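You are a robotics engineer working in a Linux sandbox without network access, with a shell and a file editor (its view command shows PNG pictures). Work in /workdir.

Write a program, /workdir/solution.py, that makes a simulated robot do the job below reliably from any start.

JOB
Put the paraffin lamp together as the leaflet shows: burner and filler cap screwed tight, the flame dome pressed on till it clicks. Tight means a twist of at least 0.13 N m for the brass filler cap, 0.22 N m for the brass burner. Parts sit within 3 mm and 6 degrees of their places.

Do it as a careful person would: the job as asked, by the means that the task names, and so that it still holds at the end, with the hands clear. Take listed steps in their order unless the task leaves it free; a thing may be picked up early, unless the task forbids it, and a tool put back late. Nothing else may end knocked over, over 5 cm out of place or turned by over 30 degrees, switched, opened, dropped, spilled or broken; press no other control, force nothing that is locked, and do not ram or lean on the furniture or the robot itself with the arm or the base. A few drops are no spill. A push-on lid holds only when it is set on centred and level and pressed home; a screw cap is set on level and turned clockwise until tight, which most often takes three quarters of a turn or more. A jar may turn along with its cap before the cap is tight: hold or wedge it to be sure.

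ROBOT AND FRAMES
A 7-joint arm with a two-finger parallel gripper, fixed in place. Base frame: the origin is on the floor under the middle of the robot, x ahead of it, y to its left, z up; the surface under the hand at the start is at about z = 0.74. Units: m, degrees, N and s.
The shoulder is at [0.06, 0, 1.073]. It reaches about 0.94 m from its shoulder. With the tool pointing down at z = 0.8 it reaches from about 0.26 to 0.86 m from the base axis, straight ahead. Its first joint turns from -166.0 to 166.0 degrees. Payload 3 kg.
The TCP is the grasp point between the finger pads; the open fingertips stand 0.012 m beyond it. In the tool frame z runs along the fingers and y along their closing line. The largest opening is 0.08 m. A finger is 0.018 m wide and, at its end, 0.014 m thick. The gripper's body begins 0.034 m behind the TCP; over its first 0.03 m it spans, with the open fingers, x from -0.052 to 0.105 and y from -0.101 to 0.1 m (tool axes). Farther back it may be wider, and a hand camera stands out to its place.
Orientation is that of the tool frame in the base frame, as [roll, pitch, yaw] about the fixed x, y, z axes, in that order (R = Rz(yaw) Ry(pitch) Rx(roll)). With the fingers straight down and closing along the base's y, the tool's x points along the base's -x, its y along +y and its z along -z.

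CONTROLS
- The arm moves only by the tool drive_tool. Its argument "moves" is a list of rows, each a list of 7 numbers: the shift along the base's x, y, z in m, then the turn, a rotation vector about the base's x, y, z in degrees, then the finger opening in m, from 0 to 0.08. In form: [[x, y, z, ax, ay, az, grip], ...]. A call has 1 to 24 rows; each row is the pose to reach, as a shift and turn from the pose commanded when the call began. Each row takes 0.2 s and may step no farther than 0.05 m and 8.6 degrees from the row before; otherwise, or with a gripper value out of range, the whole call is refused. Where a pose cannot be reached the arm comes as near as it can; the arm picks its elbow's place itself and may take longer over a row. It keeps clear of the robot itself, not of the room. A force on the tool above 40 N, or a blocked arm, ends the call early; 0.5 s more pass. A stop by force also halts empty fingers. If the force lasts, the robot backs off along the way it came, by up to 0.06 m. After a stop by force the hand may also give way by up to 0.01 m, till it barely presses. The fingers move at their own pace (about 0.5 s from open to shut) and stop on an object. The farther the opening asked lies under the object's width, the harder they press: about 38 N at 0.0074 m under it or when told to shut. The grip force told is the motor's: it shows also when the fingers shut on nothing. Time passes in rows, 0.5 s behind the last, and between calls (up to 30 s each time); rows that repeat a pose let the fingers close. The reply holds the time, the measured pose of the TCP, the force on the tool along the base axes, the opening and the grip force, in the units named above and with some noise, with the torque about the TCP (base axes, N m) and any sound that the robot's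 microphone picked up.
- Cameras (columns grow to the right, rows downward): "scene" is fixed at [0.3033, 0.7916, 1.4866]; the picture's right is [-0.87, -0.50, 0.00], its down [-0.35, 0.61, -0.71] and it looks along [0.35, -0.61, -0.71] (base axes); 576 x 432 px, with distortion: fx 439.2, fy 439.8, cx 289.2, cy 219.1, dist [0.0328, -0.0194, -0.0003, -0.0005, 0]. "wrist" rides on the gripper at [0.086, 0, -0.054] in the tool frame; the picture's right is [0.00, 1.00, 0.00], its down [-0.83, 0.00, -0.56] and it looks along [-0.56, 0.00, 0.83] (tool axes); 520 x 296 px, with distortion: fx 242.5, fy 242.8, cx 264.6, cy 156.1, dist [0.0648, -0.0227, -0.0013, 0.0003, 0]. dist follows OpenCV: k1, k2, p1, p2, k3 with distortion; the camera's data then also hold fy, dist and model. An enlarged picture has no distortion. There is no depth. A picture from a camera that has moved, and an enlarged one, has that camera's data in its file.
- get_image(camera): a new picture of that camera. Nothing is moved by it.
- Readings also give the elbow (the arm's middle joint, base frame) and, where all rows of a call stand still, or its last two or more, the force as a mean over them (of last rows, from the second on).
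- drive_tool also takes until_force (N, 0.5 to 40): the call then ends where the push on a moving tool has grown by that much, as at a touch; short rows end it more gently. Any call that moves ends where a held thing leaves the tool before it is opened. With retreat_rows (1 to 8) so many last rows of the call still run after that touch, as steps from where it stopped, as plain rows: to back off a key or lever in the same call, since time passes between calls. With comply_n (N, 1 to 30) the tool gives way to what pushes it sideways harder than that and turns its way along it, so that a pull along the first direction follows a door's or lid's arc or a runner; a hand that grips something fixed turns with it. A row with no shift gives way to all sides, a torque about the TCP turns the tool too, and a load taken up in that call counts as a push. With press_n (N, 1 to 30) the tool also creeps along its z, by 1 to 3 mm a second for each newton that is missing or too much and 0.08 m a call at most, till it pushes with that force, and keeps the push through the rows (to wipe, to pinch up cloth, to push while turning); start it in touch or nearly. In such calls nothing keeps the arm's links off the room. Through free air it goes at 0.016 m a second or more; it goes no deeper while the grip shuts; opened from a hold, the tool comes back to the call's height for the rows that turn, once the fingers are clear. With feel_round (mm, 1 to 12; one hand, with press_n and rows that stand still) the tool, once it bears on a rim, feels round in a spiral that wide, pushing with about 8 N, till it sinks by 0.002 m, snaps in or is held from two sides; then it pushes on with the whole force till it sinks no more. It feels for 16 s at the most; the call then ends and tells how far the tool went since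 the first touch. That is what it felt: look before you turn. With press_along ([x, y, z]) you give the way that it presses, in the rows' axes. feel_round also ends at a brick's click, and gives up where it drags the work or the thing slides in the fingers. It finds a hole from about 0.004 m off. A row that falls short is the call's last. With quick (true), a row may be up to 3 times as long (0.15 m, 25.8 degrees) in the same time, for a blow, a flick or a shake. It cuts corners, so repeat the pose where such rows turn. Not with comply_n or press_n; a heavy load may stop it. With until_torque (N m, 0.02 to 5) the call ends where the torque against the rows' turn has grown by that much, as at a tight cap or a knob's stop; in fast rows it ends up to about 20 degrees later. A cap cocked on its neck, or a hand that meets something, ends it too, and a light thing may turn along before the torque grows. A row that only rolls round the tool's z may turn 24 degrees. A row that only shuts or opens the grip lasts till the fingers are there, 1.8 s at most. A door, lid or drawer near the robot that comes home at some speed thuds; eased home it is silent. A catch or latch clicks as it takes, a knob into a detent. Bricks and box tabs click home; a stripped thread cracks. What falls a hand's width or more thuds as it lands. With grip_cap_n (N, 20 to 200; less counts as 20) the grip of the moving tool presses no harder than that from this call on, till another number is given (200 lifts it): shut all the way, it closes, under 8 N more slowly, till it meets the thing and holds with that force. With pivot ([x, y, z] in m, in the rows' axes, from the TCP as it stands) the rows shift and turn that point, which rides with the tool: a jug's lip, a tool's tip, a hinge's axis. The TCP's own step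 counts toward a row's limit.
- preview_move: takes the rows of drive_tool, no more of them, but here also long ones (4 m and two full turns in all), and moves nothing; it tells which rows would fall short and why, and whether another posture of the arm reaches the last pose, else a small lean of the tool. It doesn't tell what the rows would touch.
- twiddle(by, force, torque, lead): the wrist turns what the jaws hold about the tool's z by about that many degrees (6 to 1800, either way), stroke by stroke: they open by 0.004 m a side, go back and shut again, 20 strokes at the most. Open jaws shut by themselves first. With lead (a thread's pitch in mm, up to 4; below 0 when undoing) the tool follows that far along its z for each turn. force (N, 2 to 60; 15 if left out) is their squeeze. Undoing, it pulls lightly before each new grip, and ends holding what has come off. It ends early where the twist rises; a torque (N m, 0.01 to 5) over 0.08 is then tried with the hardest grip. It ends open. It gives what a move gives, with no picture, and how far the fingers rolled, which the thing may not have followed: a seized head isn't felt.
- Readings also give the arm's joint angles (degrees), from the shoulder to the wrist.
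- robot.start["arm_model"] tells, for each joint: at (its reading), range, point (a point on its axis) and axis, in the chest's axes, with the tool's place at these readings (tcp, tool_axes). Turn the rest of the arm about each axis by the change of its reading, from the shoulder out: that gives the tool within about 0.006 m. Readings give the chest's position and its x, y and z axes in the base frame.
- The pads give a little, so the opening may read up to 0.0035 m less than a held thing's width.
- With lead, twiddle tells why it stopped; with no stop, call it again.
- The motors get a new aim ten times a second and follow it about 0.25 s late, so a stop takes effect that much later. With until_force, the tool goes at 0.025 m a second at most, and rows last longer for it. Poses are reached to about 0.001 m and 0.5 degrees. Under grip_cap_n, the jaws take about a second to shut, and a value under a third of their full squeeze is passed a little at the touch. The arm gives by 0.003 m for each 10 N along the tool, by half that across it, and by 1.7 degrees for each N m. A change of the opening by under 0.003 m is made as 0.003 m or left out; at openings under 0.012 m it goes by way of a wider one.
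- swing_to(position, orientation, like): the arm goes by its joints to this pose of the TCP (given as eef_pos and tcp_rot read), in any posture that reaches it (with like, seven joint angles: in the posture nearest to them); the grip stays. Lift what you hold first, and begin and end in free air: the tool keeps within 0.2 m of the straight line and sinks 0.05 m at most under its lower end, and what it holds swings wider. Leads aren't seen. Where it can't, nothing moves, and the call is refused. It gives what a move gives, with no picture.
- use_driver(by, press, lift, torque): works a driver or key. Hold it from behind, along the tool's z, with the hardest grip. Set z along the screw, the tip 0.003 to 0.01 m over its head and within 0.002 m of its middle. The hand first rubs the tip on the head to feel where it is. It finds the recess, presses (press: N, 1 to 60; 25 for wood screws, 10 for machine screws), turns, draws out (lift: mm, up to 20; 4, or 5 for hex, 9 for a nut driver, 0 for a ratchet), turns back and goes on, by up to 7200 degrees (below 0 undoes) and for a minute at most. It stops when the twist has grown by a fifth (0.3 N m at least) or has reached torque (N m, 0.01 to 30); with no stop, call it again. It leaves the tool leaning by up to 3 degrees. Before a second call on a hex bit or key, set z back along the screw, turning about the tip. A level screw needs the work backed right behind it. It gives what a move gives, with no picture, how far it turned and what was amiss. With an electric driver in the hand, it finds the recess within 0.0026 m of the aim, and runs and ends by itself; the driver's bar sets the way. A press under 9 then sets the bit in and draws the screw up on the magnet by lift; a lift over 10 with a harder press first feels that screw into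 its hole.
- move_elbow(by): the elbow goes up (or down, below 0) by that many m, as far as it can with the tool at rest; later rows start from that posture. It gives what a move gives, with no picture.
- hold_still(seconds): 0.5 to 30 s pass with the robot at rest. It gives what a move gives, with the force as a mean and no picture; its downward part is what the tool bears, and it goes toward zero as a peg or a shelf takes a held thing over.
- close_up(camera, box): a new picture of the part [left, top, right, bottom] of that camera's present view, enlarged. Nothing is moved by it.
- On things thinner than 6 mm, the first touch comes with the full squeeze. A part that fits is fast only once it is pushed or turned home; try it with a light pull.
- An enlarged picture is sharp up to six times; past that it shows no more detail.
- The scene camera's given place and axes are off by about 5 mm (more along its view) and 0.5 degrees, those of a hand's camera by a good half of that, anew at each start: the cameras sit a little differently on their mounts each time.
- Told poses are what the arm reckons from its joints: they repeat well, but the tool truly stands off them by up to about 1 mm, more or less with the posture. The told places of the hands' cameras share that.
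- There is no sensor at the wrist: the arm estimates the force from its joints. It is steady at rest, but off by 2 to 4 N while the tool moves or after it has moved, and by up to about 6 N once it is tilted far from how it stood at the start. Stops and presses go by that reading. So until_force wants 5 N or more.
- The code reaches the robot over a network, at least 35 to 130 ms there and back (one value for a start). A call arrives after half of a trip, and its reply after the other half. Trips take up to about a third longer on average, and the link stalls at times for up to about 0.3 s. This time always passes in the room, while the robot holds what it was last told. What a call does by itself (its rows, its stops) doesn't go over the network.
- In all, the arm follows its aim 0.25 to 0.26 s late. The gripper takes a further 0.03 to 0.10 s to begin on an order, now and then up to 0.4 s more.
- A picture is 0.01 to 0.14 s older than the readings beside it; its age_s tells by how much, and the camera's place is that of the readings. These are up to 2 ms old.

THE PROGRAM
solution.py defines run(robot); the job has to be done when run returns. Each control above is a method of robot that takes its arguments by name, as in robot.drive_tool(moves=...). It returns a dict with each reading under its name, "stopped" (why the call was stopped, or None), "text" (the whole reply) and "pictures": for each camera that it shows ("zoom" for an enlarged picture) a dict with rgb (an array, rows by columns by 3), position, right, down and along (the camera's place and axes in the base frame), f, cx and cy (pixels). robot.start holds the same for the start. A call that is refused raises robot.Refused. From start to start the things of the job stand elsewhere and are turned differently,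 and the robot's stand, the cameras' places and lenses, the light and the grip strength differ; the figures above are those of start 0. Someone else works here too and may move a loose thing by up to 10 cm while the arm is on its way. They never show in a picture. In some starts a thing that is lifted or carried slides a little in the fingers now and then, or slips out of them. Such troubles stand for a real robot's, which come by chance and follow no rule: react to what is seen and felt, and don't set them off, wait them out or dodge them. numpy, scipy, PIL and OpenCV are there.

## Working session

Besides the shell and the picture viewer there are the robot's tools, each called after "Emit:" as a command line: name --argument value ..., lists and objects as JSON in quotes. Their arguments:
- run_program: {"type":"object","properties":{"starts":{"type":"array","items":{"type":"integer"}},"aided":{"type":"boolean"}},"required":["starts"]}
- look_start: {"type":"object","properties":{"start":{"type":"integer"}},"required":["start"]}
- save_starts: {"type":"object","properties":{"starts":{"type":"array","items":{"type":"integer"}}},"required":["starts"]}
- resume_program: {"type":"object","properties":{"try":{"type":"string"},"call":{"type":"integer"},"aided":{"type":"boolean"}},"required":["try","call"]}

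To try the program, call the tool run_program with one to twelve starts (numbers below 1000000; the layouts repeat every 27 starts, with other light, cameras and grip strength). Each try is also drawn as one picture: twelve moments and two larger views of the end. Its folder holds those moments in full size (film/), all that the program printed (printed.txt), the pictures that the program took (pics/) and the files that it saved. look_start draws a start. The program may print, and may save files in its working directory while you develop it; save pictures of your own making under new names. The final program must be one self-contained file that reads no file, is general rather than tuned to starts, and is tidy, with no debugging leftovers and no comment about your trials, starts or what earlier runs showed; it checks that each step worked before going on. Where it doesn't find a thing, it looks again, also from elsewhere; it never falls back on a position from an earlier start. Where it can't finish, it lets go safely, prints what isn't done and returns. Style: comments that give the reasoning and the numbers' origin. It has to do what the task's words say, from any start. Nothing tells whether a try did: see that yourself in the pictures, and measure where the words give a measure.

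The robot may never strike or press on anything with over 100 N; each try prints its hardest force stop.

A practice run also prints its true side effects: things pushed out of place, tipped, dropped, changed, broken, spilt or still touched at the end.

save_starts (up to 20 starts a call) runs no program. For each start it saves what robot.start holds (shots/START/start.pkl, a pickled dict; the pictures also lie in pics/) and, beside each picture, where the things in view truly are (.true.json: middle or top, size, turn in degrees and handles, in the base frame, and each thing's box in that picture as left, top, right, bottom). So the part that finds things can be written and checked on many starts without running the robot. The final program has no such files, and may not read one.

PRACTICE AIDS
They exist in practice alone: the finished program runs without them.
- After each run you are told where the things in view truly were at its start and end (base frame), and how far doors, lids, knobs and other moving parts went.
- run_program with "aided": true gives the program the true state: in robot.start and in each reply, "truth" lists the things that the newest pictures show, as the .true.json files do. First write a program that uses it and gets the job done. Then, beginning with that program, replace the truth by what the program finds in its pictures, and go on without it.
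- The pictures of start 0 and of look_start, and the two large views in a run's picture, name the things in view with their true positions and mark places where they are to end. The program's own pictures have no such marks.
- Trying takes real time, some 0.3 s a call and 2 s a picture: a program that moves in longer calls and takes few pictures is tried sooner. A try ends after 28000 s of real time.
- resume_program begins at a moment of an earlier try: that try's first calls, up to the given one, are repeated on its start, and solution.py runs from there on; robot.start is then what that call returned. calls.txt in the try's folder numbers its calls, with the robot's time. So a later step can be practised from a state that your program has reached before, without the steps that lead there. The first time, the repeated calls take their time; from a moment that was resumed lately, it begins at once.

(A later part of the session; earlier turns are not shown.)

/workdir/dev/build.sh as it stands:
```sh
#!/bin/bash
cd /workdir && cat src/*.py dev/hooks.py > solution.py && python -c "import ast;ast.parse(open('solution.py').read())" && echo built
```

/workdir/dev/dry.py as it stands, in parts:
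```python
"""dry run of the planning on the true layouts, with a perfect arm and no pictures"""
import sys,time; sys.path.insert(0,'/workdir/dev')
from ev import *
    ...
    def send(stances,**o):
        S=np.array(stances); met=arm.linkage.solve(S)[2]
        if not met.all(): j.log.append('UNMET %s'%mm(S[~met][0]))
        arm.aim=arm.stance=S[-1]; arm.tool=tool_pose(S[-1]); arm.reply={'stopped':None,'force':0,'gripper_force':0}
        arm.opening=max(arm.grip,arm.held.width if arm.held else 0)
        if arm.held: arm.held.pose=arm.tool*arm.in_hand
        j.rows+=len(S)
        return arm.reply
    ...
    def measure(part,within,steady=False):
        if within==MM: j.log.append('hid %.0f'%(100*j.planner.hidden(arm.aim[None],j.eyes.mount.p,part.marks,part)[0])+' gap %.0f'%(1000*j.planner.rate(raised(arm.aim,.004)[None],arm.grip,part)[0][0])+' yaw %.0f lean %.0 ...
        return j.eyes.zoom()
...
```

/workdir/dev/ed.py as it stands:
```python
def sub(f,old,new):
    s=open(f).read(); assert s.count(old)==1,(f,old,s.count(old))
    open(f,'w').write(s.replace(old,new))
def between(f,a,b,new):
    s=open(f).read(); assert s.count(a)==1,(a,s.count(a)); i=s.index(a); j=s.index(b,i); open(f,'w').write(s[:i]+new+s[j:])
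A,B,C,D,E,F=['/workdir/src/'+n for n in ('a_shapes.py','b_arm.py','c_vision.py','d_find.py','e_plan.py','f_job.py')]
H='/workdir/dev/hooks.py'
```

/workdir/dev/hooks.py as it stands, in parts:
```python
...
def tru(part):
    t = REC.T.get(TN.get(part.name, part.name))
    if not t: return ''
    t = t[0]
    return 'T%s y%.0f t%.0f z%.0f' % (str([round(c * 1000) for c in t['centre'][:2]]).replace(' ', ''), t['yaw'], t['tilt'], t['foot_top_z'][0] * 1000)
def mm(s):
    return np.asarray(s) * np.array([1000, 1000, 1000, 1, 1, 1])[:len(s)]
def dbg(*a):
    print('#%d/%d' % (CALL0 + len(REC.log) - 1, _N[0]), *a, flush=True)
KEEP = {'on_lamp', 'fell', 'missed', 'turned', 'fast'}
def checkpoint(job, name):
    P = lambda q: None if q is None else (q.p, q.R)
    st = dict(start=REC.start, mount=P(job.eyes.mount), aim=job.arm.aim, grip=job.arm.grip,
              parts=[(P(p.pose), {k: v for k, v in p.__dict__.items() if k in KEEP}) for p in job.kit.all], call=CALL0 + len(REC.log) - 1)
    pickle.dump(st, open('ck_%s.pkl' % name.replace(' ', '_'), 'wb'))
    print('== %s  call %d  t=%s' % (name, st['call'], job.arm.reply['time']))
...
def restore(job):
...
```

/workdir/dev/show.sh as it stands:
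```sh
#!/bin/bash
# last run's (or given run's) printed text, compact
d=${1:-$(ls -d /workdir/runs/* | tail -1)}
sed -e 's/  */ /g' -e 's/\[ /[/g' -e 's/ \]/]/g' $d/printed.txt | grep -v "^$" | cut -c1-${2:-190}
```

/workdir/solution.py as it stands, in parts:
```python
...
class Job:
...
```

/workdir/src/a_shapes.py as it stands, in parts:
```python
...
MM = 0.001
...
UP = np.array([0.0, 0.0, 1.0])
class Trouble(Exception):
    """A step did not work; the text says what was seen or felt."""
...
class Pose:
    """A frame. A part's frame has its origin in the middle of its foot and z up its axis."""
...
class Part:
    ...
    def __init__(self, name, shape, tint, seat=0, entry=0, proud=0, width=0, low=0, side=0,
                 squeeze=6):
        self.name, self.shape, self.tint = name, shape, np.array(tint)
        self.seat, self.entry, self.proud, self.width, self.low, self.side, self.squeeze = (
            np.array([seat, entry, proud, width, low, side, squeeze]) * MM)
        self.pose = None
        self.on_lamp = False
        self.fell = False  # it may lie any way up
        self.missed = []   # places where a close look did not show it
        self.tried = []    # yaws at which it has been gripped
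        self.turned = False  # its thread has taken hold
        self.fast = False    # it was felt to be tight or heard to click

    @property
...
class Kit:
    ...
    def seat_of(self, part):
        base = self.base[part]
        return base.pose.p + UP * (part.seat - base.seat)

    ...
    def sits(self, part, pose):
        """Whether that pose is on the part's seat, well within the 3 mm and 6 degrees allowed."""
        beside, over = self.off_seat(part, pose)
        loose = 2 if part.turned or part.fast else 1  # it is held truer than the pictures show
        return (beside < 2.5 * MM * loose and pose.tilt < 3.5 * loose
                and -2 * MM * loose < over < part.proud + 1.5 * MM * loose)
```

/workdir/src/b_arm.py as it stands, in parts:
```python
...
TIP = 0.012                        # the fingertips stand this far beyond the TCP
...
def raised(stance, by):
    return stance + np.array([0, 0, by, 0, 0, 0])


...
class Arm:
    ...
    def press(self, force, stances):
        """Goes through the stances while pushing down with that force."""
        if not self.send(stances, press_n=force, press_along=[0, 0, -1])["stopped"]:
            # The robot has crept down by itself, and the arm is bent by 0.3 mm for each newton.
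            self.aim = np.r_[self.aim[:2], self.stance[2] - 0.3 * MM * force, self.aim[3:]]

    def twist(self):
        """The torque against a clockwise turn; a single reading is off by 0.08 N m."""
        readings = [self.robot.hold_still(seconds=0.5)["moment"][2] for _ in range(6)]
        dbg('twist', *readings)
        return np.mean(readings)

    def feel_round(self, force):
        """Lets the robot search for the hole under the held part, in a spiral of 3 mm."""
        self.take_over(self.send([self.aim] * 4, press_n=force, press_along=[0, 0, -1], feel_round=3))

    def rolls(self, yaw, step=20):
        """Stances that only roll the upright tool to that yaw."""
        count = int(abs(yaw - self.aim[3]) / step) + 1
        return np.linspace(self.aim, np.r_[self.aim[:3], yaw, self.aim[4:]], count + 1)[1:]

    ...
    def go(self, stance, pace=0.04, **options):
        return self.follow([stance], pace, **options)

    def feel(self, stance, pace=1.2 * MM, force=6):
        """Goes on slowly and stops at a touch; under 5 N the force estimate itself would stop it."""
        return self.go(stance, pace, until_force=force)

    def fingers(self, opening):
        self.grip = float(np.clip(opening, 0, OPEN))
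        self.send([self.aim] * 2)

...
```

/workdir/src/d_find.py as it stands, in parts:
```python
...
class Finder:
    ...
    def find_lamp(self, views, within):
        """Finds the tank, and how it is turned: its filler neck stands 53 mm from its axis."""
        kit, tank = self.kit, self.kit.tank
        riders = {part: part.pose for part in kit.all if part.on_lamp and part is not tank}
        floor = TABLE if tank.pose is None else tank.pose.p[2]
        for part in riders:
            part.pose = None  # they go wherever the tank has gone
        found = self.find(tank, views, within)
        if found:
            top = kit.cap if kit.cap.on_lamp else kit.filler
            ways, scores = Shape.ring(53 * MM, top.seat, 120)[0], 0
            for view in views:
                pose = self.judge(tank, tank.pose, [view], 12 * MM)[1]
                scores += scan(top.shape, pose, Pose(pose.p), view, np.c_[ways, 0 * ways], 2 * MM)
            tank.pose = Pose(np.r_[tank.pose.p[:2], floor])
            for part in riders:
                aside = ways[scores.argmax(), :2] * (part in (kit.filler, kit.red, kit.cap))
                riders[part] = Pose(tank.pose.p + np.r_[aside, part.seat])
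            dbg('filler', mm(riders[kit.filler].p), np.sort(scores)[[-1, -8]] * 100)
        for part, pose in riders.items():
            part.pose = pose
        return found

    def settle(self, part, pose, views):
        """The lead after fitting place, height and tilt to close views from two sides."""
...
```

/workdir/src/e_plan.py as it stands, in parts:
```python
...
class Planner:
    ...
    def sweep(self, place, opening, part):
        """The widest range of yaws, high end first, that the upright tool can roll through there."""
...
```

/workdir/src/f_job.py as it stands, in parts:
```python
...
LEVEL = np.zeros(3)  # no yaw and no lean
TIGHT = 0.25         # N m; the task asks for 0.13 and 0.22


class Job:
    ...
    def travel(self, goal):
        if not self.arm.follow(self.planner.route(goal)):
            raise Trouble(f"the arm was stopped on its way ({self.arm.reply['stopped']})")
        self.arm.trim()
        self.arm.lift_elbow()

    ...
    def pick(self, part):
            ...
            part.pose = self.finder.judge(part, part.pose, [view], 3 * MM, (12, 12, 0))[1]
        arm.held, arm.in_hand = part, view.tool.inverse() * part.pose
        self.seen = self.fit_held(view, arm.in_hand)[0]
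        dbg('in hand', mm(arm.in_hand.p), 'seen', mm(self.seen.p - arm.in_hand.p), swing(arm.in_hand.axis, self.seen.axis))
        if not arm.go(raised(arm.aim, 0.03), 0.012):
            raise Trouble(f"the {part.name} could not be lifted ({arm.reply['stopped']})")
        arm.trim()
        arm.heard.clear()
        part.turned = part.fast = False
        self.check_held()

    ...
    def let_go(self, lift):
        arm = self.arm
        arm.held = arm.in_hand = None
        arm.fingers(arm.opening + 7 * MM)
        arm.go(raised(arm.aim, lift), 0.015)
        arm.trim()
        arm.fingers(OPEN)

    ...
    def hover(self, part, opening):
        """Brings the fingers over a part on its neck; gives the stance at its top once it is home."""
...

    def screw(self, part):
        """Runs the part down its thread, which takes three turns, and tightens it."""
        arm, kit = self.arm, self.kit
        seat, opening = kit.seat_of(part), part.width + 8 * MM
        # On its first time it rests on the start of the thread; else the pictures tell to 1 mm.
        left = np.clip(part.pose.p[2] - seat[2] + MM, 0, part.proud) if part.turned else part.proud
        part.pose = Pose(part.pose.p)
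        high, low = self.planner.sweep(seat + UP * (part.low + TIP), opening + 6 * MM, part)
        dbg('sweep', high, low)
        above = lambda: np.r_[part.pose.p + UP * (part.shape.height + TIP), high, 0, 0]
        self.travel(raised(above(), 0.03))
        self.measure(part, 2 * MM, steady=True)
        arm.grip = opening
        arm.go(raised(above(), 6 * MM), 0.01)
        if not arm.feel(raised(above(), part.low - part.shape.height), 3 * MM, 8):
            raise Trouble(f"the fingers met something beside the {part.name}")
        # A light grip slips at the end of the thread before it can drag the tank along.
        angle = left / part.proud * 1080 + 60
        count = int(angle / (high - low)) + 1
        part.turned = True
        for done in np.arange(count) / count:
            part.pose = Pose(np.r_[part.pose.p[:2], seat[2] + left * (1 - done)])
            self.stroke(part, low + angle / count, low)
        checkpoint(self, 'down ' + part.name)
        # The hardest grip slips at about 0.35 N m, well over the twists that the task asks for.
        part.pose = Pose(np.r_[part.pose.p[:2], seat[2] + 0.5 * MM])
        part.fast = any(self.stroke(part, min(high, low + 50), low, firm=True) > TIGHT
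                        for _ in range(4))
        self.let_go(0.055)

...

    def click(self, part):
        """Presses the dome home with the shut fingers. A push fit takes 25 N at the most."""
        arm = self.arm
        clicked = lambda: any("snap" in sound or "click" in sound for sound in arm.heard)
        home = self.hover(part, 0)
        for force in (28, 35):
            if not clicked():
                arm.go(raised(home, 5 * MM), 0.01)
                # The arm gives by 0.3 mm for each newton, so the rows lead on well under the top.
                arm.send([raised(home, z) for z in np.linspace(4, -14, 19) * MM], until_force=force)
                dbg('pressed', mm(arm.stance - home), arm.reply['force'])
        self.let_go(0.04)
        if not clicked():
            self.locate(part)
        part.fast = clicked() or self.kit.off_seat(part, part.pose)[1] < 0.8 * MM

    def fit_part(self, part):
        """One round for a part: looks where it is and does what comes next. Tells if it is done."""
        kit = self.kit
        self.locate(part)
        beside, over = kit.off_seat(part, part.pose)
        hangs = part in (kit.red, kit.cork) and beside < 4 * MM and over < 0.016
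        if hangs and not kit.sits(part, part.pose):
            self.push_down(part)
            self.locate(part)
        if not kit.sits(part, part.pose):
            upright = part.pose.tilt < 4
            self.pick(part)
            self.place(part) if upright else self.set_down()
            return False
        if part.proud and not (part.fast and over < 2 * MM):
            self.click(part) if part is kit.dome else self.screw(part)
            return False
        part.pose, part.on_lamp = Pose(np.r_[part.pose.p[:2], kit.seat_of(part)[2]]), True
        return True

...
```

```bash
cd /workdir; for r in 023_start2 023_start3 023_start4; do echo $r; dev/show.sh runs/$r 170 | grep -E "stroke|twiddle|sweep|left" | grep -v real; done
```

```text
023_start2
#136/30 sweep 202.47642123552987 -107.52357876447012
#145/32 left 4.74 [-0. -0.] share 0.73 T[722,30] y168 t0 z828 T[684,67] y-45 t0 z740
#150/32 stroke 300 [-0. -0. -1.4 0.1 0.2 0.1] [-2.4, -0.5, 4.0] 18.4 T[722,29] y-133 t0 z827 T[685,67] y-45 t0 z740
#153/33 left 3.06 [-0. -0.] share 0.80 T[722,29] y-133 t0 z827 T[685,67] y-45 t0 z740
#158/33 stroke 300 [-0.1 0.4 -2.6 0.3 0.3 0.2] [1.5, 1.3, 3.8] 19.2 T[722,29] y-73 t0 z826 T[685,67] y-45 t0 z740
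#161/34 left 2.03 [0. -0.] share 0.76 T[722,29] y-73 t0 z826 T[685,67] y-45 t0 z740
#166/34 stroke 300 [0.1 0.1 -1.7 -0.1 0.3 0.2] [1.3, 0.3, 4.4] 19.0 T[722,29] y-14 t0 z825 T[685,67] y-45 t0 z740
#169/35 left 0.68 [0.1 -0.] share 0.77 T[722,29] y-14 t0 z825 T[685,67] y-45 t0 z740
#174/35 stroke 254 [-0. -1.5 -3.2 -0.1 0. -0.1] [-4.3, -1.5, 4.7] 17.1 T[722,29] y172 t0 z824 T[685,66] y-45 t0 z740
#177/36 left 0.29 [-0. 0.] share 0.78 T[722,29] y172 t0 z824 T[685,66] y-45 t0 z740
 #178 twiddle t=239.9 p=[0.7229, 0.0279, 0.8363] F=[0.5, -0.1, 0.5] o=0.0403 g=0.0 | fingers rolled: 0.0 / strokes: 2 / stopped: the twist at the wrist rose to the torque
#180/37 left 1.01 [0.1 0.] share 0.63 T[723,28] y175 t0 z824 T[685,66] y-45 t0 z740
#308/85 sweep 205.93642938321378 -104.06357061678624
#316/87 left 6.20 [-0.1 -0.1] share 0.92 T[685,66] y72 t0 z830 T[685,66] y-45 t0 z740
#321/87 stroke 300 [-0.1 0.2 -1.7 -0.3 0.1 0.2] [-0.6, 0.0, 2.5] 19.0 T[685,66] y131 t0 z828 T[685,66] y-45 t0 z740
#324/88 left 4.36 [0.1 0.] share 0.91 T[685,66] y131 t0 z828 T[685,66] y-45 t0 z740
#329/88 stroke 300 [-0.1 0.5 -1.4 0.3 0.1 -0.1] [-1.7, 0.8, 3.9] 19.3 T[685,66] y-169 t0 z827 T[685,66] y-45 t0 z740
#332/89 left 2.73 [0. -0.1] share 0.91 T[685,66] y-169 t0 z827 T[685,66] y-45 t0 z740
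#337/89 stroke 300 [-0.1 0.6 -1.4 0.2 -0.1 -0.1] [-2.5, -0.6, 4.3] 19.3 T[685,66] y-109 t0 z825 T[685,66] y-45 t0 z740
#340/90 left 1.01 [-0.1 -0.1] share 0.90 T[685,66] y-109 t0 z825 T[685,66] y-45 t0 z740
#345/90 stroke 273 [-0.1 -0.3 -2.8 -0.3 -0. 0.] [-4.2, -0.3, 8.2] 19.0 T[685,66] y60 t0 z824 T[685,66] y-45 t0 z740
#348/91 left -0.01 [0.2 -0.1] share 0.92 T[685,66] y60 t0 z824 T[685,66] y-45 t0 z740
 #349 twiddle t=445.7 p=[0.6848, 0.0644, 0.8569] F=[0.1, -0.1, 0.2] o=0.043 g=0.1 | fingers rolled: 7.0 / strokes: 1
#354/91 stroke 60 [0.1 -0.6 -1.9 0.4 0. 0.] [-9.5, -2.2, 13.4] 29.9 T[685,66] y55 t0 z824 T[685,66] y-46 t0 z740
 #356 twiddle t=458.5 p=[0.6854, 0.0639, 0.8566] F=[0.3, -0.3, 0.2] o=0.0437 g=0.1 | fingers rolled: 7.0 / strokes: 1
#361/91 stroke 60 [0.4 -0.6 -2. 0.5 0. 0.] [-3.8, -3.0, 13.3] 31.3 T[686,66] y52 t0 z824 T[686,66] y-47 t0 z740
 #363 twiddle t=471.5 p=[0.6857, 0.064, 0.8565] F=[0.7, 0.3, 0.5] o=0.0426 g=0.0 | fingers rolled: 7.0 / strokes: 1
#368/91 stroke 60 [0.1 -0.8 -1.9 0.4 -0. 0.] [-4.4, -2.4, 13.2] 31.0 T[686,67] y50 t0 z824 T[686,67] y-47 t0 z740
 #370 twiddle t=484.3 p=[0.6853, 0.0639, 0.8565] F=[-0.8, 1.0, 1.3] o=0.0428 g=0.1 | fingers rolled: 7.0 / strokes: 1
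#375/91 stroke 60 [0.5 -2.2 -1.8 0.4 -0. 0.] [-5.7, -3.8, 15.0] 30.1 T[686,67] y49 t0 z824 T[686,67] y-48 t0 z740
 #377 twiddle t=497.4 p=[0.6855, 0.0625, 0.8567] F=[0.4, -0.7, 0.1] o=0.0428 g=0.1 | fingers rolled: 7.0 / strokes: 1
#382/91 stroke 60 [0.6 -2.1 -1.8 0.9 0.1 0.] [-5.6, -4.0, 16.0] 30.1 T[686,67] y47 t0 z824 T[686,67] y-48 t0 z740
#385/92 left -1.01 [0.2 0.] share 0.55 T[686,67] y47 t0 z824 T[686,67] y-48 t0 z740
023_start3
#149/30 sweep 223.0173924696916 -86.9826075303084
#157/32 left 4.15 [-0.1 0.1] share 0.86 T[584,223] y54 t0 z828 T[572,171] y76 t0 z740
#162/32 stroke 300 [0.5 -0.1 -1.1 -0.4 0.2 0.1] [0.7, 0.2, 4.8] 18.4 T[584,223] y115 t0 z827 T[572,171] y76 t0 z740
#165/33 left 2.98 [0.1 0.1] share 0.81 T[584,223] y115 t0 z827 T[572,171] y76 t0 z740
#170/33 stroke 300 [0.5 0.2 -2.2 -0.4 0.3 0.] [-2.0, -0.7, 4.8] 17.4 T[584,223] y177 t0 z826 T[572,171] y77 t0 z740
#173/34 left 1.43 [-0.1 -0.] share 0.74 T[584,223] y177 t0 z826 T[572,171] y77 t0 z740
#178/34 stroke 300 [0.4 -0.3 -2.2 -0. 0.1 0.2] [0.6, -0.5, 5.5] 19.1 T[584,223] y-122 t0 z825 T[572,171] y77 t0 z740
#181/35 left 0.58 [-0.1 -0.] share 0.81 T[584,223] y-122 t0 z825 T[572,171] y77 t0 z740
#186/35 stroke 228 [0.1 -0.6 -2.9 -0.2 -0. 0.2] [0.7, -1.0, 3.5] 21.2 T[584,223] y59 t0 z824 T[571,171] y77 t0 z740
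#189/36 left -0.58 [-0.2 -0.] share 0.64 T[584,223] y59 t0 z824 T[571,171] y77 t0 z740
 #190 twiddle t=234.2 p=[0.5839, 0.2233, 0.8377] F=[-0.4, -1.6, 0.3] o=0.038 g=0.0 | fingers rolled: 0.0 / strokes: 2 / stopped: the twist at the wrist rose to the torque
#192/37 left -0.68 [-0.1 -0.] share 0.65 T[584,223] y58 t0 z824 T[572,172] y77 t0 z740
#319/85 sweep 218.56185182268212 -91.4381481773179
#327/87 left 6.04 [-0. -0.1] share 0.88 T[572,172] y-20 t0 z830 T[572,172] y77 t0 z740
#332/87 stroke 300 [0.7 -0.2 -1.7 -0.3 0.2 -0.] [1.4, -2.1, 3.4] 22.7 T[571,172] y40 t0 z828 T[571,172] y77 t0 z740
#335/88 left 4.10 [-0. -0.1] share 0.83 T[571,172] y40 t0 z828 T[571,172] y77 t0 z740
#340/88 stroke 300 [0.6 -0.3 -1.9 0.1 0.2 -0.2] [2.1, -3.2, 5.3] 22.2 T[571,172] y101 t0 z827 T[571,172] y77 t0 z740
#343/89 left 2.59 [0.1 -0.1] share 0.87 T[571,172] y101 t0 z827 T[571,172] y77 t0 z740
#348/89 stroke 300 [0.6 -0.3 -2.2 0.1 0.2 -0.2] [2.1, -1.5, 5.5] 22.1 T[571,172] y161 t0 z825 T[571,172] y77 t0 z740
#351/90 left 0.65 [0.1 -0.] share 0.84 T[571,172] y161 t0 z825 T[571,172] y77 t0 z740
#356/90 stroke 206 [0.6 0.1 -2.4 0.2 -0. 0.] [0.4, -2.2, 4.3] 23.1 T[571,172] y-24 t0 z824 T[571,172] y77 t0 z740
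#359/91 left 0.06 [0. -0.1] share 0.92 T[571,172] y-24 t0 z824 T[571,172] y77 t0 z740
 #360 twiddle t=433.8 p=[0.5715, 0.1712, 0.8566] F=[0.4, -1.8, 1.1] o=0.0426 g=0.1 | fingers rolled: 7.0 / strokes: 1
#365/91 stroke 60 [0.6 -0.3 -2.1 0.6 -0. 0.] [-1.6, -4.0, 13.1] 34.3 T[571,172] y-34 t0 z824 T[571,172] y76 t0 z740
 #367 twiddle t=453.2 p=[0.5715, 0.1712, 0.8564] F=[0.1, -0.7, 0.6] o=0.042 g=0.0 | fingers rolled: 0.0 / strokes: 2 / stopped: the twist at the wrist rose to the torque 
#369/92 left 0.01 [0. -0.1] share 0.87 T[571,172] y-35 t0 z824 T[571,172] y76 t0 z740
 #433 drive_tool t=521.8 p=[0.7119, 0.2664, 0.9238] F=[0.8, -0.7, 0.4] o=0.0499 g=0.0 | heard: thud / stopped in row 7: the held thing left the tool; the commanded pose i
Looking again: the arm was stopped on its way (stopped in row 7: the held thing left the tool; the commanded pose is now the measured one).
 #624 drive_tool t=749.8 p=[0.7144, -0.2686, 0.8637] F=[-1.5, -1.6, 0.4] o=0.0513 g=0.0 | stopped in row 5: the held thing left the tool; the commanded pose is now the me
Looking again: the shade could not be lifted (stopped in row 5: the held thing left the tool; the commanded pose is now the measured one).
023_start4
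#153/30 sweep 206.76484648934613 -103.23515351065387
#161/32 left 4.15 [0. -0.] share 0.76 T[848,92] y-76 t0 z828 T[796,82] y11 t0 z740
#166/32 stroke 300 [-0.1 1.3 -1.2 0. -0.1 0.1] [-1.4, 2.9, 3.9] 21.7 T[849,92] y-16 t0 z827 T[797,84] y9 t0 z740
#169/33 left 3.01 [0.1 -0.] share 0.47 T[849,92] y-16 t0 z827 T[797,84] y9 t0 z740
#174/33 stroke 300 [0.1 0.6 -1.4 -0.1 -0.1 0.2] [-0.8, 1.9, 3.6] 21.0 T[849,92] y44 t0 z826 T[797,84] y9 t0 z740
#177/34 left 1.66 [0.2 -0.] share 0.45 T[849,92] y44 t0 z826 T[797,84] y9 t0 z740
#182/34 stroke 300 [0.4 0.4 -1.7 -0.1 -0.1 0.] [-0.3, -1.4, 4.4] 20.7 T[849,92] y103 t0 z825 T[797,84] y9 t0 z740
#185/35 left 0.14 [0. -0.] share 0.38 T[849,92] y103 t0 z825 T[797,84] y9 t0 z740
#230/39 sweep 206.64088919312917 -103.35911080687083
#237/41 left 1.08 [0.1 -0.3] share 0.80 T[849,92] y103 t0 z825 T[797,84] y9 t0 z740
#242/41 stroke 300 [-0.2 1.7 -2.4 -0. -0.1 -0.1] [-1.7, 2.5, 6.5] 21.6 T[850,92] y-84 t0 z824 T[797,85] y8 t0 z740
#245/42 left 0.39 [0.1 -0.] share 0.66 T[850,92] y-84 t0 z824 T[797,85] y8 t0 z740
#250/42 stroke 183 [-0.3 -0.4 -1.6 -0.1 -0.1 -0.3] [-6.4, -2.5, 5.8] 22.4 T[850,92] y-86 t0 z824 T[797,85] y8 t0 z740
#253/43 left 0.30 [0.2 -0.] share 0.53 T[850,92] y-86 t0 z824 T[797,85] y8 t0 z740
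#258/43 stroke 163 [0. -0.2 -1.8 -0. -0. -0.1] [-6.8, -2.6, 8.2] 21.4 T[850,92] y-87 t0 z824 T[798,85] y8 t0 z740
#261/44 left 0.16 [0.2 -0.] share 0.55 T[850,92] y-87 t0 z824 T[798,85] y8 t0 z740
 #262 twiddle t=291.3 p=[0.8502, 0.0938, 0.8373] F=[1.4, 0.1, 0.7] o=0.0379 g=0.1 | fingers rolled: 0.0 / strokes: 2 / stopped: the twist at the wrist rose to the torque 
#264/45 left 0.50 [0. 0.] share 0.58 T[850,92] y-87 t0 z824 T[798,85] y8 t0 z740
#390/93 sweep 206.66700767032066 -103.33299232967934
#398/95 left 5.84 [0.1 -0.2] share 0.85 T[798,85] y41 t0 z830 T[798,85] y7 t0 z740
#403/95 stroke 300 [-0.6 1. -1.2 -0.2 -0.1 0.3] [-4.7, 1.1, 5.4] 18.0 T[798,85] y102 t0 z828 T[798,85] y7 t0 z740
#406/96 left 4.48 [0.2 0.1] share 0.91 T[798,85] y101 t0 z828 T[798,85] y7 t0 z740
#411/96 stroke 300 [-0.4 0.9 -1.6 -0.1 -0.1 0.2] [-5.1, 0.6, 6.9] 18.5 T[798,85] y162 t0 z827 T[798,85] y7 t0 z740
#414/97 left 2.46 [0.4 0.1] share 0.89 T[798,85] y162 t0 z827 T[798,85] y7 t0 z740
#419/97 stroke 300 [-0.5 0.2 -1.4 0.1 -0.1 0.1] [-3.3, 0.8, 4.4] 17.6 T[798,85] y-138 t0 z825 T[798,85] y7 t0 z740
#422/98 left 1.15 [0.4 0.] share 0.86 T[798,85] y-138 t0 z825 T[798,85] y7 t0 z740
#427/98 stroke 297 [-0.6 -0.6 -2.1 -0.2 0. 0.1] [-2.1, -0.1, 5.2] 23.0 T[798,85] y25 t0 z824 T[798,85] y7 t0 z740
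#430/99 left 0.08 [0.4 0.1] share 0.83 T[798,85] y25 t0 z824 T[798,85] y7 t0 z740
 #431 twiddle t=493.6 p=[0.7979, 0.0856, 0.8569] F=[0.6, 0.1, 1.4] o=0.0437 g=0.0 | fingers rolled: 7.0 / strokes: 1
#436/99 stroke 60 [-0.5 -0.3 -1.1 0.7 0. 0.1] [-3.6, -1.3, 13.7] 35.7 T[798,86] y21 t0 z824 T[798,86] y5 t0 z740
 #438 twiddle t=513.0 p=[0.7979, 0.0851, 0.8569] F=[1.2, 0.3, 1.0] o=0.0427 g=0.2 | fingers rolled: 7.0 / strokes: 2
#443/99 stroke 60 [0.2 -0.7 -1. 0.9 0. 0.1] [-5.3, -2.1, 13.6] 35.0 T[799,87] y18 t0 z824 T[799,87] y4 t0 z740
 #445 twiddle t=525.7 p=[0.7992, 0.0853, 0.8569] F=[0.6, -0.8, 0.4] o=0.0427 g=0.0 | fingers rolled: 7.0 / strokes: 1
#450/99 stroke 60 [-0.4 -0.9 -0.9 0.5 -0. -0.2] [-4.6, -2.9, 14.6] 35.0 T[799,87] y17 t0 z824 T[799,87] y4 t0 z740
 #452 twiddle t=545.6 p=[0.7976, 0.0845, 0.8569] F=[0.4, -0.5, 1.2] o=0.0427 g=0.1 | fingers rolled: 7.0 / strokes: 2
#457/99 stroke 60 [0. -1.1 -1. 1. 0. 0.1] [-7.6, -3.7, 14.5] 33.6 T[799,87] y15 t0 z824 T[799,87] y2 t0 z740
 #459 twiddle t=565.7 p=[0.7983, 0.0843, 0.8569] F=[0.4, -0.1, 1.2] o=0.0422 g=0.1 | fingers rolled: 0.0 / strokes: 2 / stopped: the twist at the wrist rose to the torque
#461/100 left -1.84 [0. -0.] share 0.42 T[799,87] y15 t0 z824 T[799,87] y2 t0 z740
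```

```bash
cd /workdir; cat > /tmp/e1.py <<'E'
import sys; sys.path.insert(0,'/workdir/dev')
from ed import *
sub(A,'''        self.turned = False  # its thread has taken hold
        self.fast = False    # it was felt to be tight or heard to click
''','''        self.worked = 0    # how often it has been screwed or pressed on its seat
        self.fast = False  # it was felt to be tight or heard to click
''')
between(A,'''        loose = 2 if part.turned''','''part.proud + 1.5 * MM * loose)''','''        if part.worked:  # it is held truer than the pictures show, and may have dragged the lamp
            return beside < 0.012 and over < part.proud + 5 * MM
        return beside < 2.5 * MM and pose.tilt < 3.5 and -2 * MM < over < XXX''')
sub(A,'''XXXpart.proud + 1.5 * MM * loose)''','''part.proud + 1.5 * MM

    def drag_lamp(self, part):
        """Shifts the lamp to stand under a part that is fixed to it."""
        shift = (part.pose.p - self.seat_of(part)) * [1, 1, 0]
        for other in self.all:
            if other.on_lamp:
                other.pose = Pose(other.pose.p + shift)''')
between(B,'''    def twist(self):''','''    def feel_round''','')
sub(F,'''TIGHT = 0.25         # N m; the task asks for 0.13 and 0.22
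''','')
sub(F,'''        part.turned = part.fast = False
''','''        part.worked, part.fast = 0, False
''')
between(F,'''    def screw(self, part):''','''    def click(self, part):''','''    def straddle(self, part, width, low):
        """Lowers the open fingers beside the part, their tips that low over its foot.

        Gives the yaws between which they can turn there, the high one first.
        """
        arm, opening = self.arm, width + 8 * MM
        place = np.r_[part.pose.p[:2], self.kit.seat_of(part)[2] + low + TIP]
        start, end = self.planner.sweep(place, opening + 6 * MM, part)
        dbg('sweep', start, end)
        at = lambda height: np.r_[part.pose.p + UP * (height + TIP), start, 0, 0]
        self.travel(at(part.shape.height + 0.03))
        self.measure(part, 3 * MM, steady=True)
        arm.grip = opening
        arm.go(at(part.shape.height + 6 * MM), 0.01)
        if not arm.feel(at(low), 3 * MM, 8):
            raise Trouble(f"the fingers met something beside the {part.name}")
        return start, end

    def screw(self, part):
        """Runs the part down its thread, which takes three turns, and tightens it."""
        arm, kit = self.arm, self.kit
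        seat = kit.seat_of(part)[2]
        # At first it rests on the start of the thread; later the pictures tell to 1 mm.
        left = np.clip(part.pose.p[2] - seat + MM, 0, part.proud) if part.worked else part.proud
        part.pose = Pose(part.pose.p)
        start, end = self.straddle(part, part.width, part.low)
        part.worked += 1
        angle = left / part.proud * 1080 + 60
        count = int(angle / (start - end)) + 1
        for done in np.arange(count) / count:
            part.pose = Pose(np.r_[part.pose.p[:2], seat + left * (1 - done)])
            # A light grip slips at the end of the thread before it can drag the tank along.
            self.regrip(part, part.low, end + angle / count, part.width - 4 * MM)
            arm.press(5, [arm.aim] * 3 + list(arm.rolls(end)))
            dbg('stroke', angle / count, mm(arm.stance - arm.aim), arm.reply['force'], arm.reply['gripper_force'], tru(part), tru(self.kit.tank))
            arm.fingers(part.width + 8 * MM)
        part.pose = Pose(np.r_[part.pose.p[:2], seat])
        checkpoint(self, 'down ' + part.name)
        width, low = 2 * part.shape.radius, 6 * MM
        if width > part.width + MM:  # the burner's wide body gives more leverage than its neck
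            arm.go(raised(arm.aim, 0.02), 0.01)
            start, end = self.straddle(part, width, low)
        for _ in range(3):
            self.regrip(part, low, min(start, end + 40), width - 0.01)
            part.fast = self.tighten(0.13 if part is kit.cap else 0.22)
            dbg('tightened', part.fast, tru(part), tru(self.kit.tank))
            arm.fingers(width + 8 * MM)
            dbg('opened', tru(part), tru(self.kit.tank))
            if part.fast:
                break
        self.let_go(0.055)

    def regrip(self, part, low, yaw, opening):
        """Winds the open fingers back to that yaw and shuts them on the part."""
        arm = self.arm
        arm.go(np.r_[part.pose.p + UP * (low + TIP), arm.aim[3], 0, 0], 0.01)
        arm.send(arm.rolls(yaw))
        arm.fingers(opening)

    def tighten(self, torque):
        """Turns on with the hardest grip until the pads slip; tells if that twist was felt.

        The felt twist is off by up to 0.1 N m, so the turn goes on after it. The pads slip at a
        fifth more than the task asks for even if the grip is weak.
        """
        arm = self.arm
        end = arm.aim[3] - 30
        arm.send([raised(arm.aim, -2.5 * MM)])  # 8 N on the tank, lest it turn along
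        pressed = arm.aim
        dbg('pressed', arm.reply['force'], arm.reply['moment'][2], arm.reply['gripper_force'])
        felt = "torque" in str(arm.send(arm.rolls(end, 3), until_torque=torque)["stopped"])
        dbg('felt', arm.reply['stopped'], arm.stance[3] - pressed[3], arm.reply['force'], arm.reply['moment'][2], tru(self.kit.cap), tru(self.kit.burner), tru(self.kit.tank))
        turned = np.arange(arm.aim[3], end - 5, -3)
        arm.send([np.r_[pressed[:3], yaw, pressed[4:]] for yaw in turned])
        dbg('slipped', mm(arm.stance - pressed), arm.reply['force'], arm.reply['moment'][2])
        return felt

''')
sub(F,'''        home = self.hover(part, 0)
''','''        home = self.hover(part, 0)
        part.worked += 1
''')
sub(F,'''        if part.proud and not (part.fast and over < 2 * MM):
''','''        if part.worked:
            kit.drag_lamp(part)
        # The pictures give its height to about 1 mm; a second try leaves more to the feel.
        if part.proud and not (part.fast and over < (1.2 if part.worked < 2 else 2.5) * MM):
''')
sub(H,"'turned', 'fast'","'worked', 'fast'")
sub(D,'''        riders = {part: part.pose for part in kit.all if part.on_lamp and part is not tank}
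''','''        riders = {part: part.pose for part in kit.all[1:]
                  if part.on_lamp or part.pose and kit.sits(part, part.pose)}
''')
sub(D,'''            for part in riders:
                aside = ways[scores.argmax(), :2] * (part in (kit.filler, kit.red, kit.cap))
                riders[part] = Pose(tank.pose.p + np.r_[aside, part.seat])
''','''            for part, pose in riders.items():
                aside = ways[scores.argmax(), :2] * (part in (kit.filler, kit.red, kit.cap))
                height = pose.p[2] if pose else floor + part.seat
                riders[part] = Pose(np.r_[tank.pose.p[:2] + aside, height])
''')
E
python /tmp/e1.py && tail -22 src/a_shapes.py && grep -n "turned" src/*.py dev/dry.py; dev/build.sh
```

```text
        return base.pose.p + UP * (part.seat - base.seat)

    def off_seat(self, part, pose):
        """How far that pose lies beside and over the part's seat; 1 m if it has none yet."""
        if part not in self.base or not self.base[part].on_lamp or self.base[part].pose is None:
            return 1.0, 1.0
        miss = pose.p - self.seat_of(part)
        return np.hypot(miss[0], miss[1]), miss[2]

    def sits(self, part, pose):
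        """Whether that pose is on the part's seat, well within the 3 mm and 6 degrees allowed."""
        beside, over = self.off_seat(part, pose)
        if part.worked:  # it is held truer than the pictures show, and may have dragged the lamp
            return beside < 0.012 and over < part.proud + 5 * MM
        return beside < 2.5 * MM and pose.tilt < 3.5 and -2 * MM < over < part.proud + 1.5 * MM

    def drag_lamp(self, part):
        """Shifts the lamp to stand under a part that is fixed to it."""
        shift = (part.pose.p - self.seat_of(part)) * [1, 1, 0]
        for other in self.all:
            if other.on_lamp:
                other.pose = Pose(other.pose.p + shift)
src/a_shapes.py:72:        """Shifted by change[:3] and turned by change[3:], in the axes of the frame `about`."""
src/d_find.py:101:        """Finds the tank, and how it is turned: its filler neck stands 53 mm from its axis."""
src/f_job.py:200:        else:  # the pads may have turned it
src/f_job.py:422:        turned = np.arange(arm.aim[3], end - 5, -3)
src/f_job.py:423:        arm.send([np.r_[pressed[:3], yaw, pressed[4:]] for yaw in turned])
built
```

Emit:
run_program --starts '[1]' --aided true

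```text
start 1: the program ran to its end; ended at 829 s after 683 calls; force stops 0; side effects: none; picture: runs/025_start1/film.png
truly, at the start (base frame, m): paraffin lamp tank middle [0.681, 0.216, 0.787], turned -142.0 degrees; small red washer middle [0.539, 0.288, 0.742], turned -102.0 degrees; wick tube middle [0.555, 0.087, 0.777], turned 80.0 degrees; cork washer middle [0.451, 0.115, 0.756], turned -52.0 degrees; shade ring middle [0.762, -0.024, 0.747], turned -172.0 degrees; chimney holder middle [0.626, 0.361, 0.748], turned 98.0 degrees; glass chimney middle [0.716, 0.388, 0.81], turned 149.0 degrees; lamp shade middle [0.668, -0.213, 0.789], turned -40.0 degrees; brass filler cap middle [0.521, -0.108, 0.748], turned -44.0 degrees; brass burner middle [0.622, 0.457, 0.757], turned -155.0 degrees; steel flame dome middle [0.583, 0.536, 0.751], turned 53.0 degrees; washer board middle [0.466, 0.095, 0.747], turned -52.0 degrees
truly, at the end (base frame, m): paraffin lamp tank middle [0.68, 0.216, 0.787], turned -144.0 degrees; small red washer middle [0.638, 0.185, 0.822], turned -153.0 degrees; shade ring middle [0.681, 0.216, 0.851], turned -83.0 degrees; chimney holder middle [0.681, 0.216, 0.856], turned 145.0 degrees; glass chimney middle [0.681, 0.216, 0.922], turned -146.0 degrees; lamp shade middle [0.682, 0.217, 0.897], turned -13.0 degrees; brass filler cap middle [0.637, 0.185, 0.832], turned 60.0 degrees; steel flame dome middle [0.68, 0.216, 0.869], turned 96.0 degrees; washer board middle [0.466, 0.095, 0.747], turned -52.0 degrees
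```

```bash
cd /workdir; dev/show.sh runs/025_start1 230 | grep -v " find " | grep -E "stroke|sweep|pressed|felt|slipped|tighten|opened|Looking|study|==|real|MOVED|heard|lamp"
```

```text
== red washer call 71 t=74.1
#77/4 study red washer 0.72 [539.9 289. 739.5] moved [0. 0.9 -0.5] tilt 0.0 T[539,288] y-102 t0 z740
#109/15 study red washer 0.90 [640.1 183.2 819.6] moved [0.5 -0.2 0.2] tilt 0.2 T[639,183] y-151 t0 z820
== filler cap call 109 t=124.2
#115/19 study filler cap 0.82 [521. -107.1 739.8] moved [1. -0. -0.4] tilt 0.5 T[521,-108] y-44 t0 z740
Looking again: the filler cap could not be lifted (stopped in row 5: the held thing left the tool; the commanded pose is now the measured one).
#170/36 study filler cap 0.82 [522.8 -105.2 739.7] moved [0.8 0.4 -0.3] tilt 0.2 T[522,-106] y-42 t0 z740
#202/47 study filler cap 0.80 [639.6 183.5 828.] moved [-0. 0.2 0.1] tilt 2.6 T[639,183] y58 t0 z828
#202/47 sweep 217.56301723609215 -92.43698276390785
#212/48 stroke 285.0 [-0.6 0.7 1.5 0. 0. 0.] [-2.7, 0.7, 2.9] 18.6 T[639,183] y134 t0 z827 T[681,215] y-142 t0 z740
#217/48 stroke 285.0 [-0.8 0.8 1.5 0.2 -0.1 0.1] [-3.1, 1.1, 4.2] 22.2 T[639,183] y-151 t0 z826 T[681,216] y-142 t0 z740
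#222/48 stroke 285.0 [-0.8 0.5 1.5 0. 0.1 0.1] [-1.5, 1.0, 4.4] 17.5 T[639,183] y-76 t0 z825 T[681,216] y-142 t0 z740
#227/48 stroke 285.0 [-0.9 -0.5 1.5 -0.2 -0.2 -0.1] [-1.7, -0.4, 3.2] 22.0 T[639,183] y63 t0 z824 T[681,216] y-142 t0 z740
== down filler cap call 228 t=266.7
#232/48 pressed [-4.2, -3.3, 6.8] 0.05 32.5
#233/48 felt stopped in row 2: the torque grew by the amount asked; the commanded pose is now the measured one -1.0630172360921577 [1.4, 0.4, 0.7] -0.06 T[639,183] y63 t0 z824 T[622,457] y-155 t0 z740 T[681,216] y-142 t0 z740
#234/48 slipped [-0.7 -0.6 2.9 -33.4 -0.1 -0.1] [-3.3, -0.9, 7.8] 0.19
#234/48 tightened True T[639,183] y62 t0 z824 T[681,216] y-142 t0 z740
#235/48 opened T[639,183] y62 t0 z824 T[681,216] y-142 t0 z740
#244/52 study filler cap 0.82 [639.5 183.3 823.7] moved [-0.2 0.2 0.3] tilt 0.2 T[639,183] y62 t0 z824
== wick tube call 244 t=289.2
#250/56 study wick tube 0.81 [555.6 87.1 739.1] moved [-0.3 -0.3 -0.9] tilt 0.2 T[555,87] y80 t0 z740
#284/68 study wick tube 0.78 [682.3 216.5 793.3] moved [1.2 0. -0.1] tilt 0.4 T[681,216] y160 t0 z794
== cork washer call 284 t=334.2
#290/72 study cork washer 0.74 [451.4 115.4 753.7] moved [-0.2 0.2 0.5] tilt 0.5 T[451,115] y-52 t0 z754
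#325/84 study cork washer 0.93 [681.7 215.8 819.4] moved [0.8 -0.3 0.1] tilt 0.2 T[681,215] y-49 t0 z820
== burner call 325 t=378.2
#330/88 study burner 0.80 [622.2 457.5 739.3] moved [-1.2 0.4 -0.7] tilt 0.1 T[622,457] y-155 t0 z740
Looking again: the burner could not be lifted (stopped in row 5: the held thing left the tool; the commanded pose is now the measured one).
#387/105 study burner 0.89 [608.9 449.6 739.4] moved [-1.2 0.1 -0.6] tilt 0.2 T[608,449] y-153 t0 z740
#422/117 study burner 0.83 [681.3 216.2 829.3] moved [0.2 0.1 -0.1] tilt 0.4 T[681,216] y84 t0 z830
#422/117 sweep 219.19053646592192 -90.80946353407808
#432/118 stroke 285.0 [-0.6 0.9 1.5 0.2 -0.1 0.2] [-0.4, 0.6, 4.2] 18.9 T[681,216] y164 t0 z828 T[681,216] y-142 t0 z740
#437/118 stroke 285.0 [-0.4 0.4 1.5 0.2 -0.2 0.2] [-2.1, 1.2, 4.4] 22.4 T[681,216] y-120 t0 z827 T[681,216] y-142 t0 z740
#442/118 stroke 285.0 [-0.5 0.7 1.5 -0.1 -0. 0.3] [-4.5, 1.7, 5.9] 19.5 T[681,216] y-45 t0 z825 T[681,216] y-142 t0 z740
#447/118 stroke 285.0 [-0.2 0.5 1.5 0.4 -0. 0.1] [-2.2, 0.1, 5.1] 21.0 T[681,216] y76 t0 z824 T[681,216] y-142 t0 z740
== down burner call 448 t=531.6
#449/118 sweep 99.18543350740606 -20.814566492593936
#460/119 pressed [0.5, 1.8, 2.1] 0.16 35.8
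#461/119 felt stopped in row 2: the torque grew by the amount asked; the commanded pose is now the measured one -0.48543350740607494 [1.1, 2.9, -2.0] 0.01 T[639,183] y62 t0 z824 T[681,216] y76 t0 z824 T[681,216] y-142 t0 z740
#462/119 slipped [0.2 -0.2 0.8 -32.5 0. -0.1] [1.5, 0.6, 3.3] 0.39
#462/119 tightened True T[680,216] y74 t0 z824 T[680,216] y-144 t0 z740
#463/119 opened T[680,216] y74 t0 z824 T[680,216] y-144 t0 z740
#473/123 study burner 0.84 [681. 216.7 823.7] moved [-0.2 0.5 0.2] tilt 0.4 T[680,216] y74 t0 z824
== shade ring call 473 t=566.8
#479/127 study shade ring 0.77 [762.5 -23.3 738.9] moved [-0.8 0.6 -1.1] tilt 0.1 T[762,-24] y-172 t0 z740
#510/138 study shade ring 0.76 [681.7 216.2 843.1] moved [0.7 -0.5 -0.3] tilt 0.1 T[681,216] y-84 t0 z844
== chimney holder call 510 t=612.9
#516/142 study chimney holder 0.82 [626.6 361.4 739.7] moved [-0.3 0.5 -0.3] tilt 0.4 T[626,361] y98 t0 z740
#549/153 study chimney holder 0.89 [681.3 216.5 847.3] moved [0.4 -0.1 -0.] tilt 0.1 T[681,216] y144 t0 z848
== flame dome call 549 t=658.4
#555/157 study flame dome 0.81 [583.9 536.1 739.5] moved [-1.2 0.2 -0.5] tilt 0.2 T[583,536] y53 t0 z740
#585/168 study flame dome 0.88 [681. 216.6 859.] moved [0.1 -0.1 0.1] tilt 0.2 T[681,216] y96 t0 z860
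 #589 drive_tool t=711.4 p=[0.6815, 0.2171, 0.8927] F=[1.3, -0.7, 2.9] o=0.0 g=28.4 | heard: snap
#589/168 pressed [0.6 0.4 1.4 0.2 0. 0.] [1.3, -0.7, 2.9]
#598/172 study flame dome 0.88 [680.9 216.6 857.9] moved [-0.1 0. -1.1] tilt 0.4 T[680,216] y96 t0 z858
== glass chimney call 598 t=722.0
#606/176 study glass chimney 0.68 [716.3 388.4 739.3] moved [0.7 1.1 -1.5] tilt 0.0 T[716,388] y149 t0 z740
#637/187 study glass chimney 0.65 [681.6 216.2 851.1] moved [0.4 -0.7 -0.2] tilt 0.2 T[681,216] y-147 t0 z852
== shade call 637 t=765.5
#643/191 study shade 0.91 [669. -212.4 739.3] moved [0.4 1.1 -0.7] tilt 0.0 T[668,-213] y-40 t0 z740
#679/203 study shade 0.80 [682.9 217.4 846.9] moved [0.9 1. -0.4] tilt 0.3 T[682,217] y-13 t0 z848
The lamp is put together.
real 847 s, cpu 120 s {'drive_tool': (236, 369), 'close_up': (384, 157), 'move_elbow': (1, 1), 'drive_tool/until_force': (54, 123), 'drive_tool/press_n': (8, 79)}
```

View /workdir/runs/025_start1/film.png

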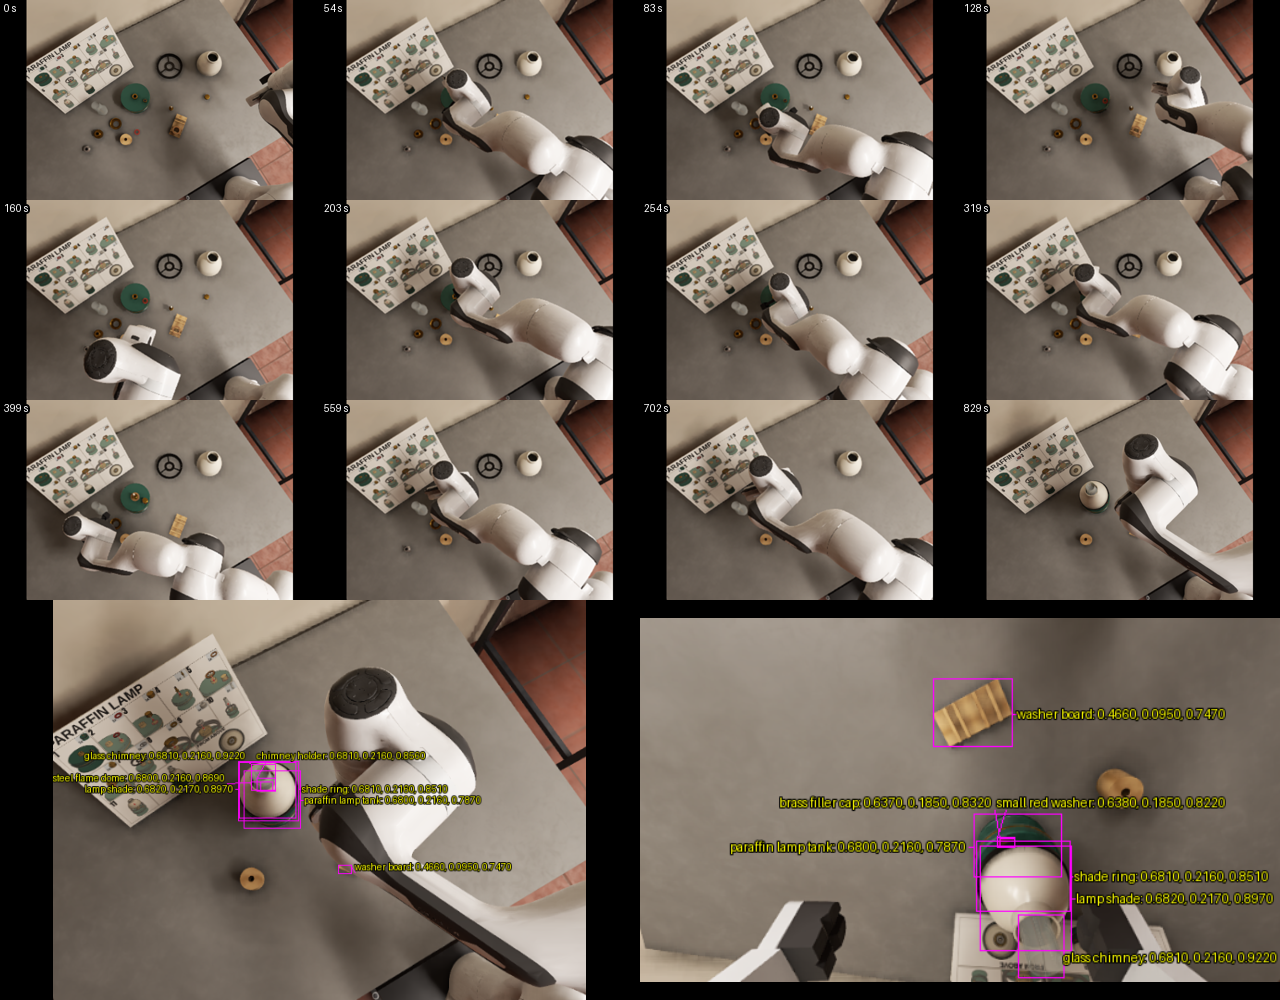

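```bash
cd /workdir; cat > dev/exp.py <<'E'
def _exp(self):
    restore(self)
    arm, kit = self.arm, self.kit; part = kit.cap
    T = lambda: (tru(part), tru(kit.tank))
    low = 6 * MM
    y0 = arm.aim[3] + 100
    self.regrip(part, low, y0, 0.033)
    # free turning: does the stop fire with nothing in the fingers?
    for t in (0.02, 0.04, 0.06, 0.09, 0.13):
        a = arm.aim[3]
        r = arm.send(arm.rolls(a - 18, 3), until_torque=t)
        dbg('free', t, r['stopped'], '%.1f' % (a - arm.stance[3]), r['moment'][2])
    # what twist do the pads bear?
    for t in (0.1, 0.13, 0.16, 0.19, 0.22, 0.26, 0.3):
        self.regrip(part, low, y0, 0.015)
        r = arm.send(arm.rolls(y0 - 12, 1.5), until_torque=t)
        dbg('firm', t, r['stopped'], '%.1f' % (y0 - arm.stance[3]), r['moment'][2], r['gripper_force'], *T())
        arm.fingers(0.033)
    # loosen, then the curve
    self.regrip(part, low, y0, 0.015)
    arm.send(arm.rolls(y0 + 40, 3)); dbg('undone', *T())
    for t in (0.04, 0.06, 0.08, 0.1, 0.12, 0.14, 0.16, 0.18, 0.2):
        arm.fingers(0.033); arm.fingers(0.015)
        a = arm.aim[3]
        r = arm.send(arm.rolls(a - 23, 1), until_torque=t)
        dbg('curve', t, r['stopped'], '%.1f' % (a - arm.stance[3]), r['moment'][2], *T())
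    self.let_go(0.055)
Job.assemble = _exp
E
cat src/*.py dev/hooks.py dev/exp.py > solution.py; echo /workdir/runs/025_start1/ck_down_filler_cap.pkl > dev/resume.txt; sed -n 225,232p runs/025_start1/calls.txt | cut -c1-150
```

```text
225 259.2 s drive_tool
226 260.4 s drive_tool
227 265.1 s drive_tool
228 266.7 s drive_tool
229 268.0 s drive_tool
230 269.2 s drive_tool
231 270.4 s drive_tool
232 271.3 s drive_tool
```

Emit:
resume_program --try "025_start1" --call 228 --aided true

```text
start 1: the program ran to its end; ended at 377 s after 82 calls; force stops 0; side effects: none; picture: runs/026_start1/film.png
truly, at the start (base frame, m): paraffin lamp tank middle [0.681, 0.216, 0.787], turned -142.0 degrees; small red washer middle [0.539, 0.288, 0.742], turned -102.0 degrees; wick tube middle [0.555, 0.087, 0.777], turned 80.0 degrees; cork washer middle [0.451, 0.115, 0.756], turned -52.0 degrees; shade ring middle [0.762, -0.024, 0.747], turned -172.0 degrees; chimney holder middle [0.626, 0.361, 0.748], turned 98.0 degrees; glass chimney middle [0.716, 0.388, 0.81], turned 149.0 degrees; lamp shade middle [0.668, -0.213, 0.789], turned -40.0 degrees; brass filler cap middle [0.521, -0.108, 0.748], turned -44.0 degrees; brass burner middle [0.622, 0.457, 0.757], turned -155.0 degrees; steel flame dome middle [0.583, 0.536, 0.751], turned 53.0 degrees; washer board middle [0.466, 0.095, 0.747], turned -52.0 degrees
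truly, at the end (base frame, m): paraffin lamp tank middle [0.68, 0.215, 0.787], turned -141.0 degrees; small red washer middle [0.639, 0.182, 0.822], turned -150.0 degrees; wick tube middle [0.555, 0.087, 0.777], turned 80.0 degrees; cork washer middle [0.451, 0.115, 0.756], turned -52.0 degrees; shade ring middle [0.762, -0.024, 0.747], turned -172.0 degrees; chimney holder middle [0.626, 0.361, 0.748], turned 98.0 degrees; glass chimney middle [0.716, 0.388, 0.81], turned 149.0 degrees; lamp shade middle [0.668, -0.213, 0.789], turned -40.0 degrees; brass filler cap middle [0.639, 0.182, 0.832], turned 64.0 degrees; brass burner middle [0.622, 0.457, 0.757], turned -155.0 degrees; steel flame dome middle [0.583, 0.536, 0.751], turned 53.0 degrees; washer board middle [0.466, 0.095, 0.747], turned -52.0 degrees
```

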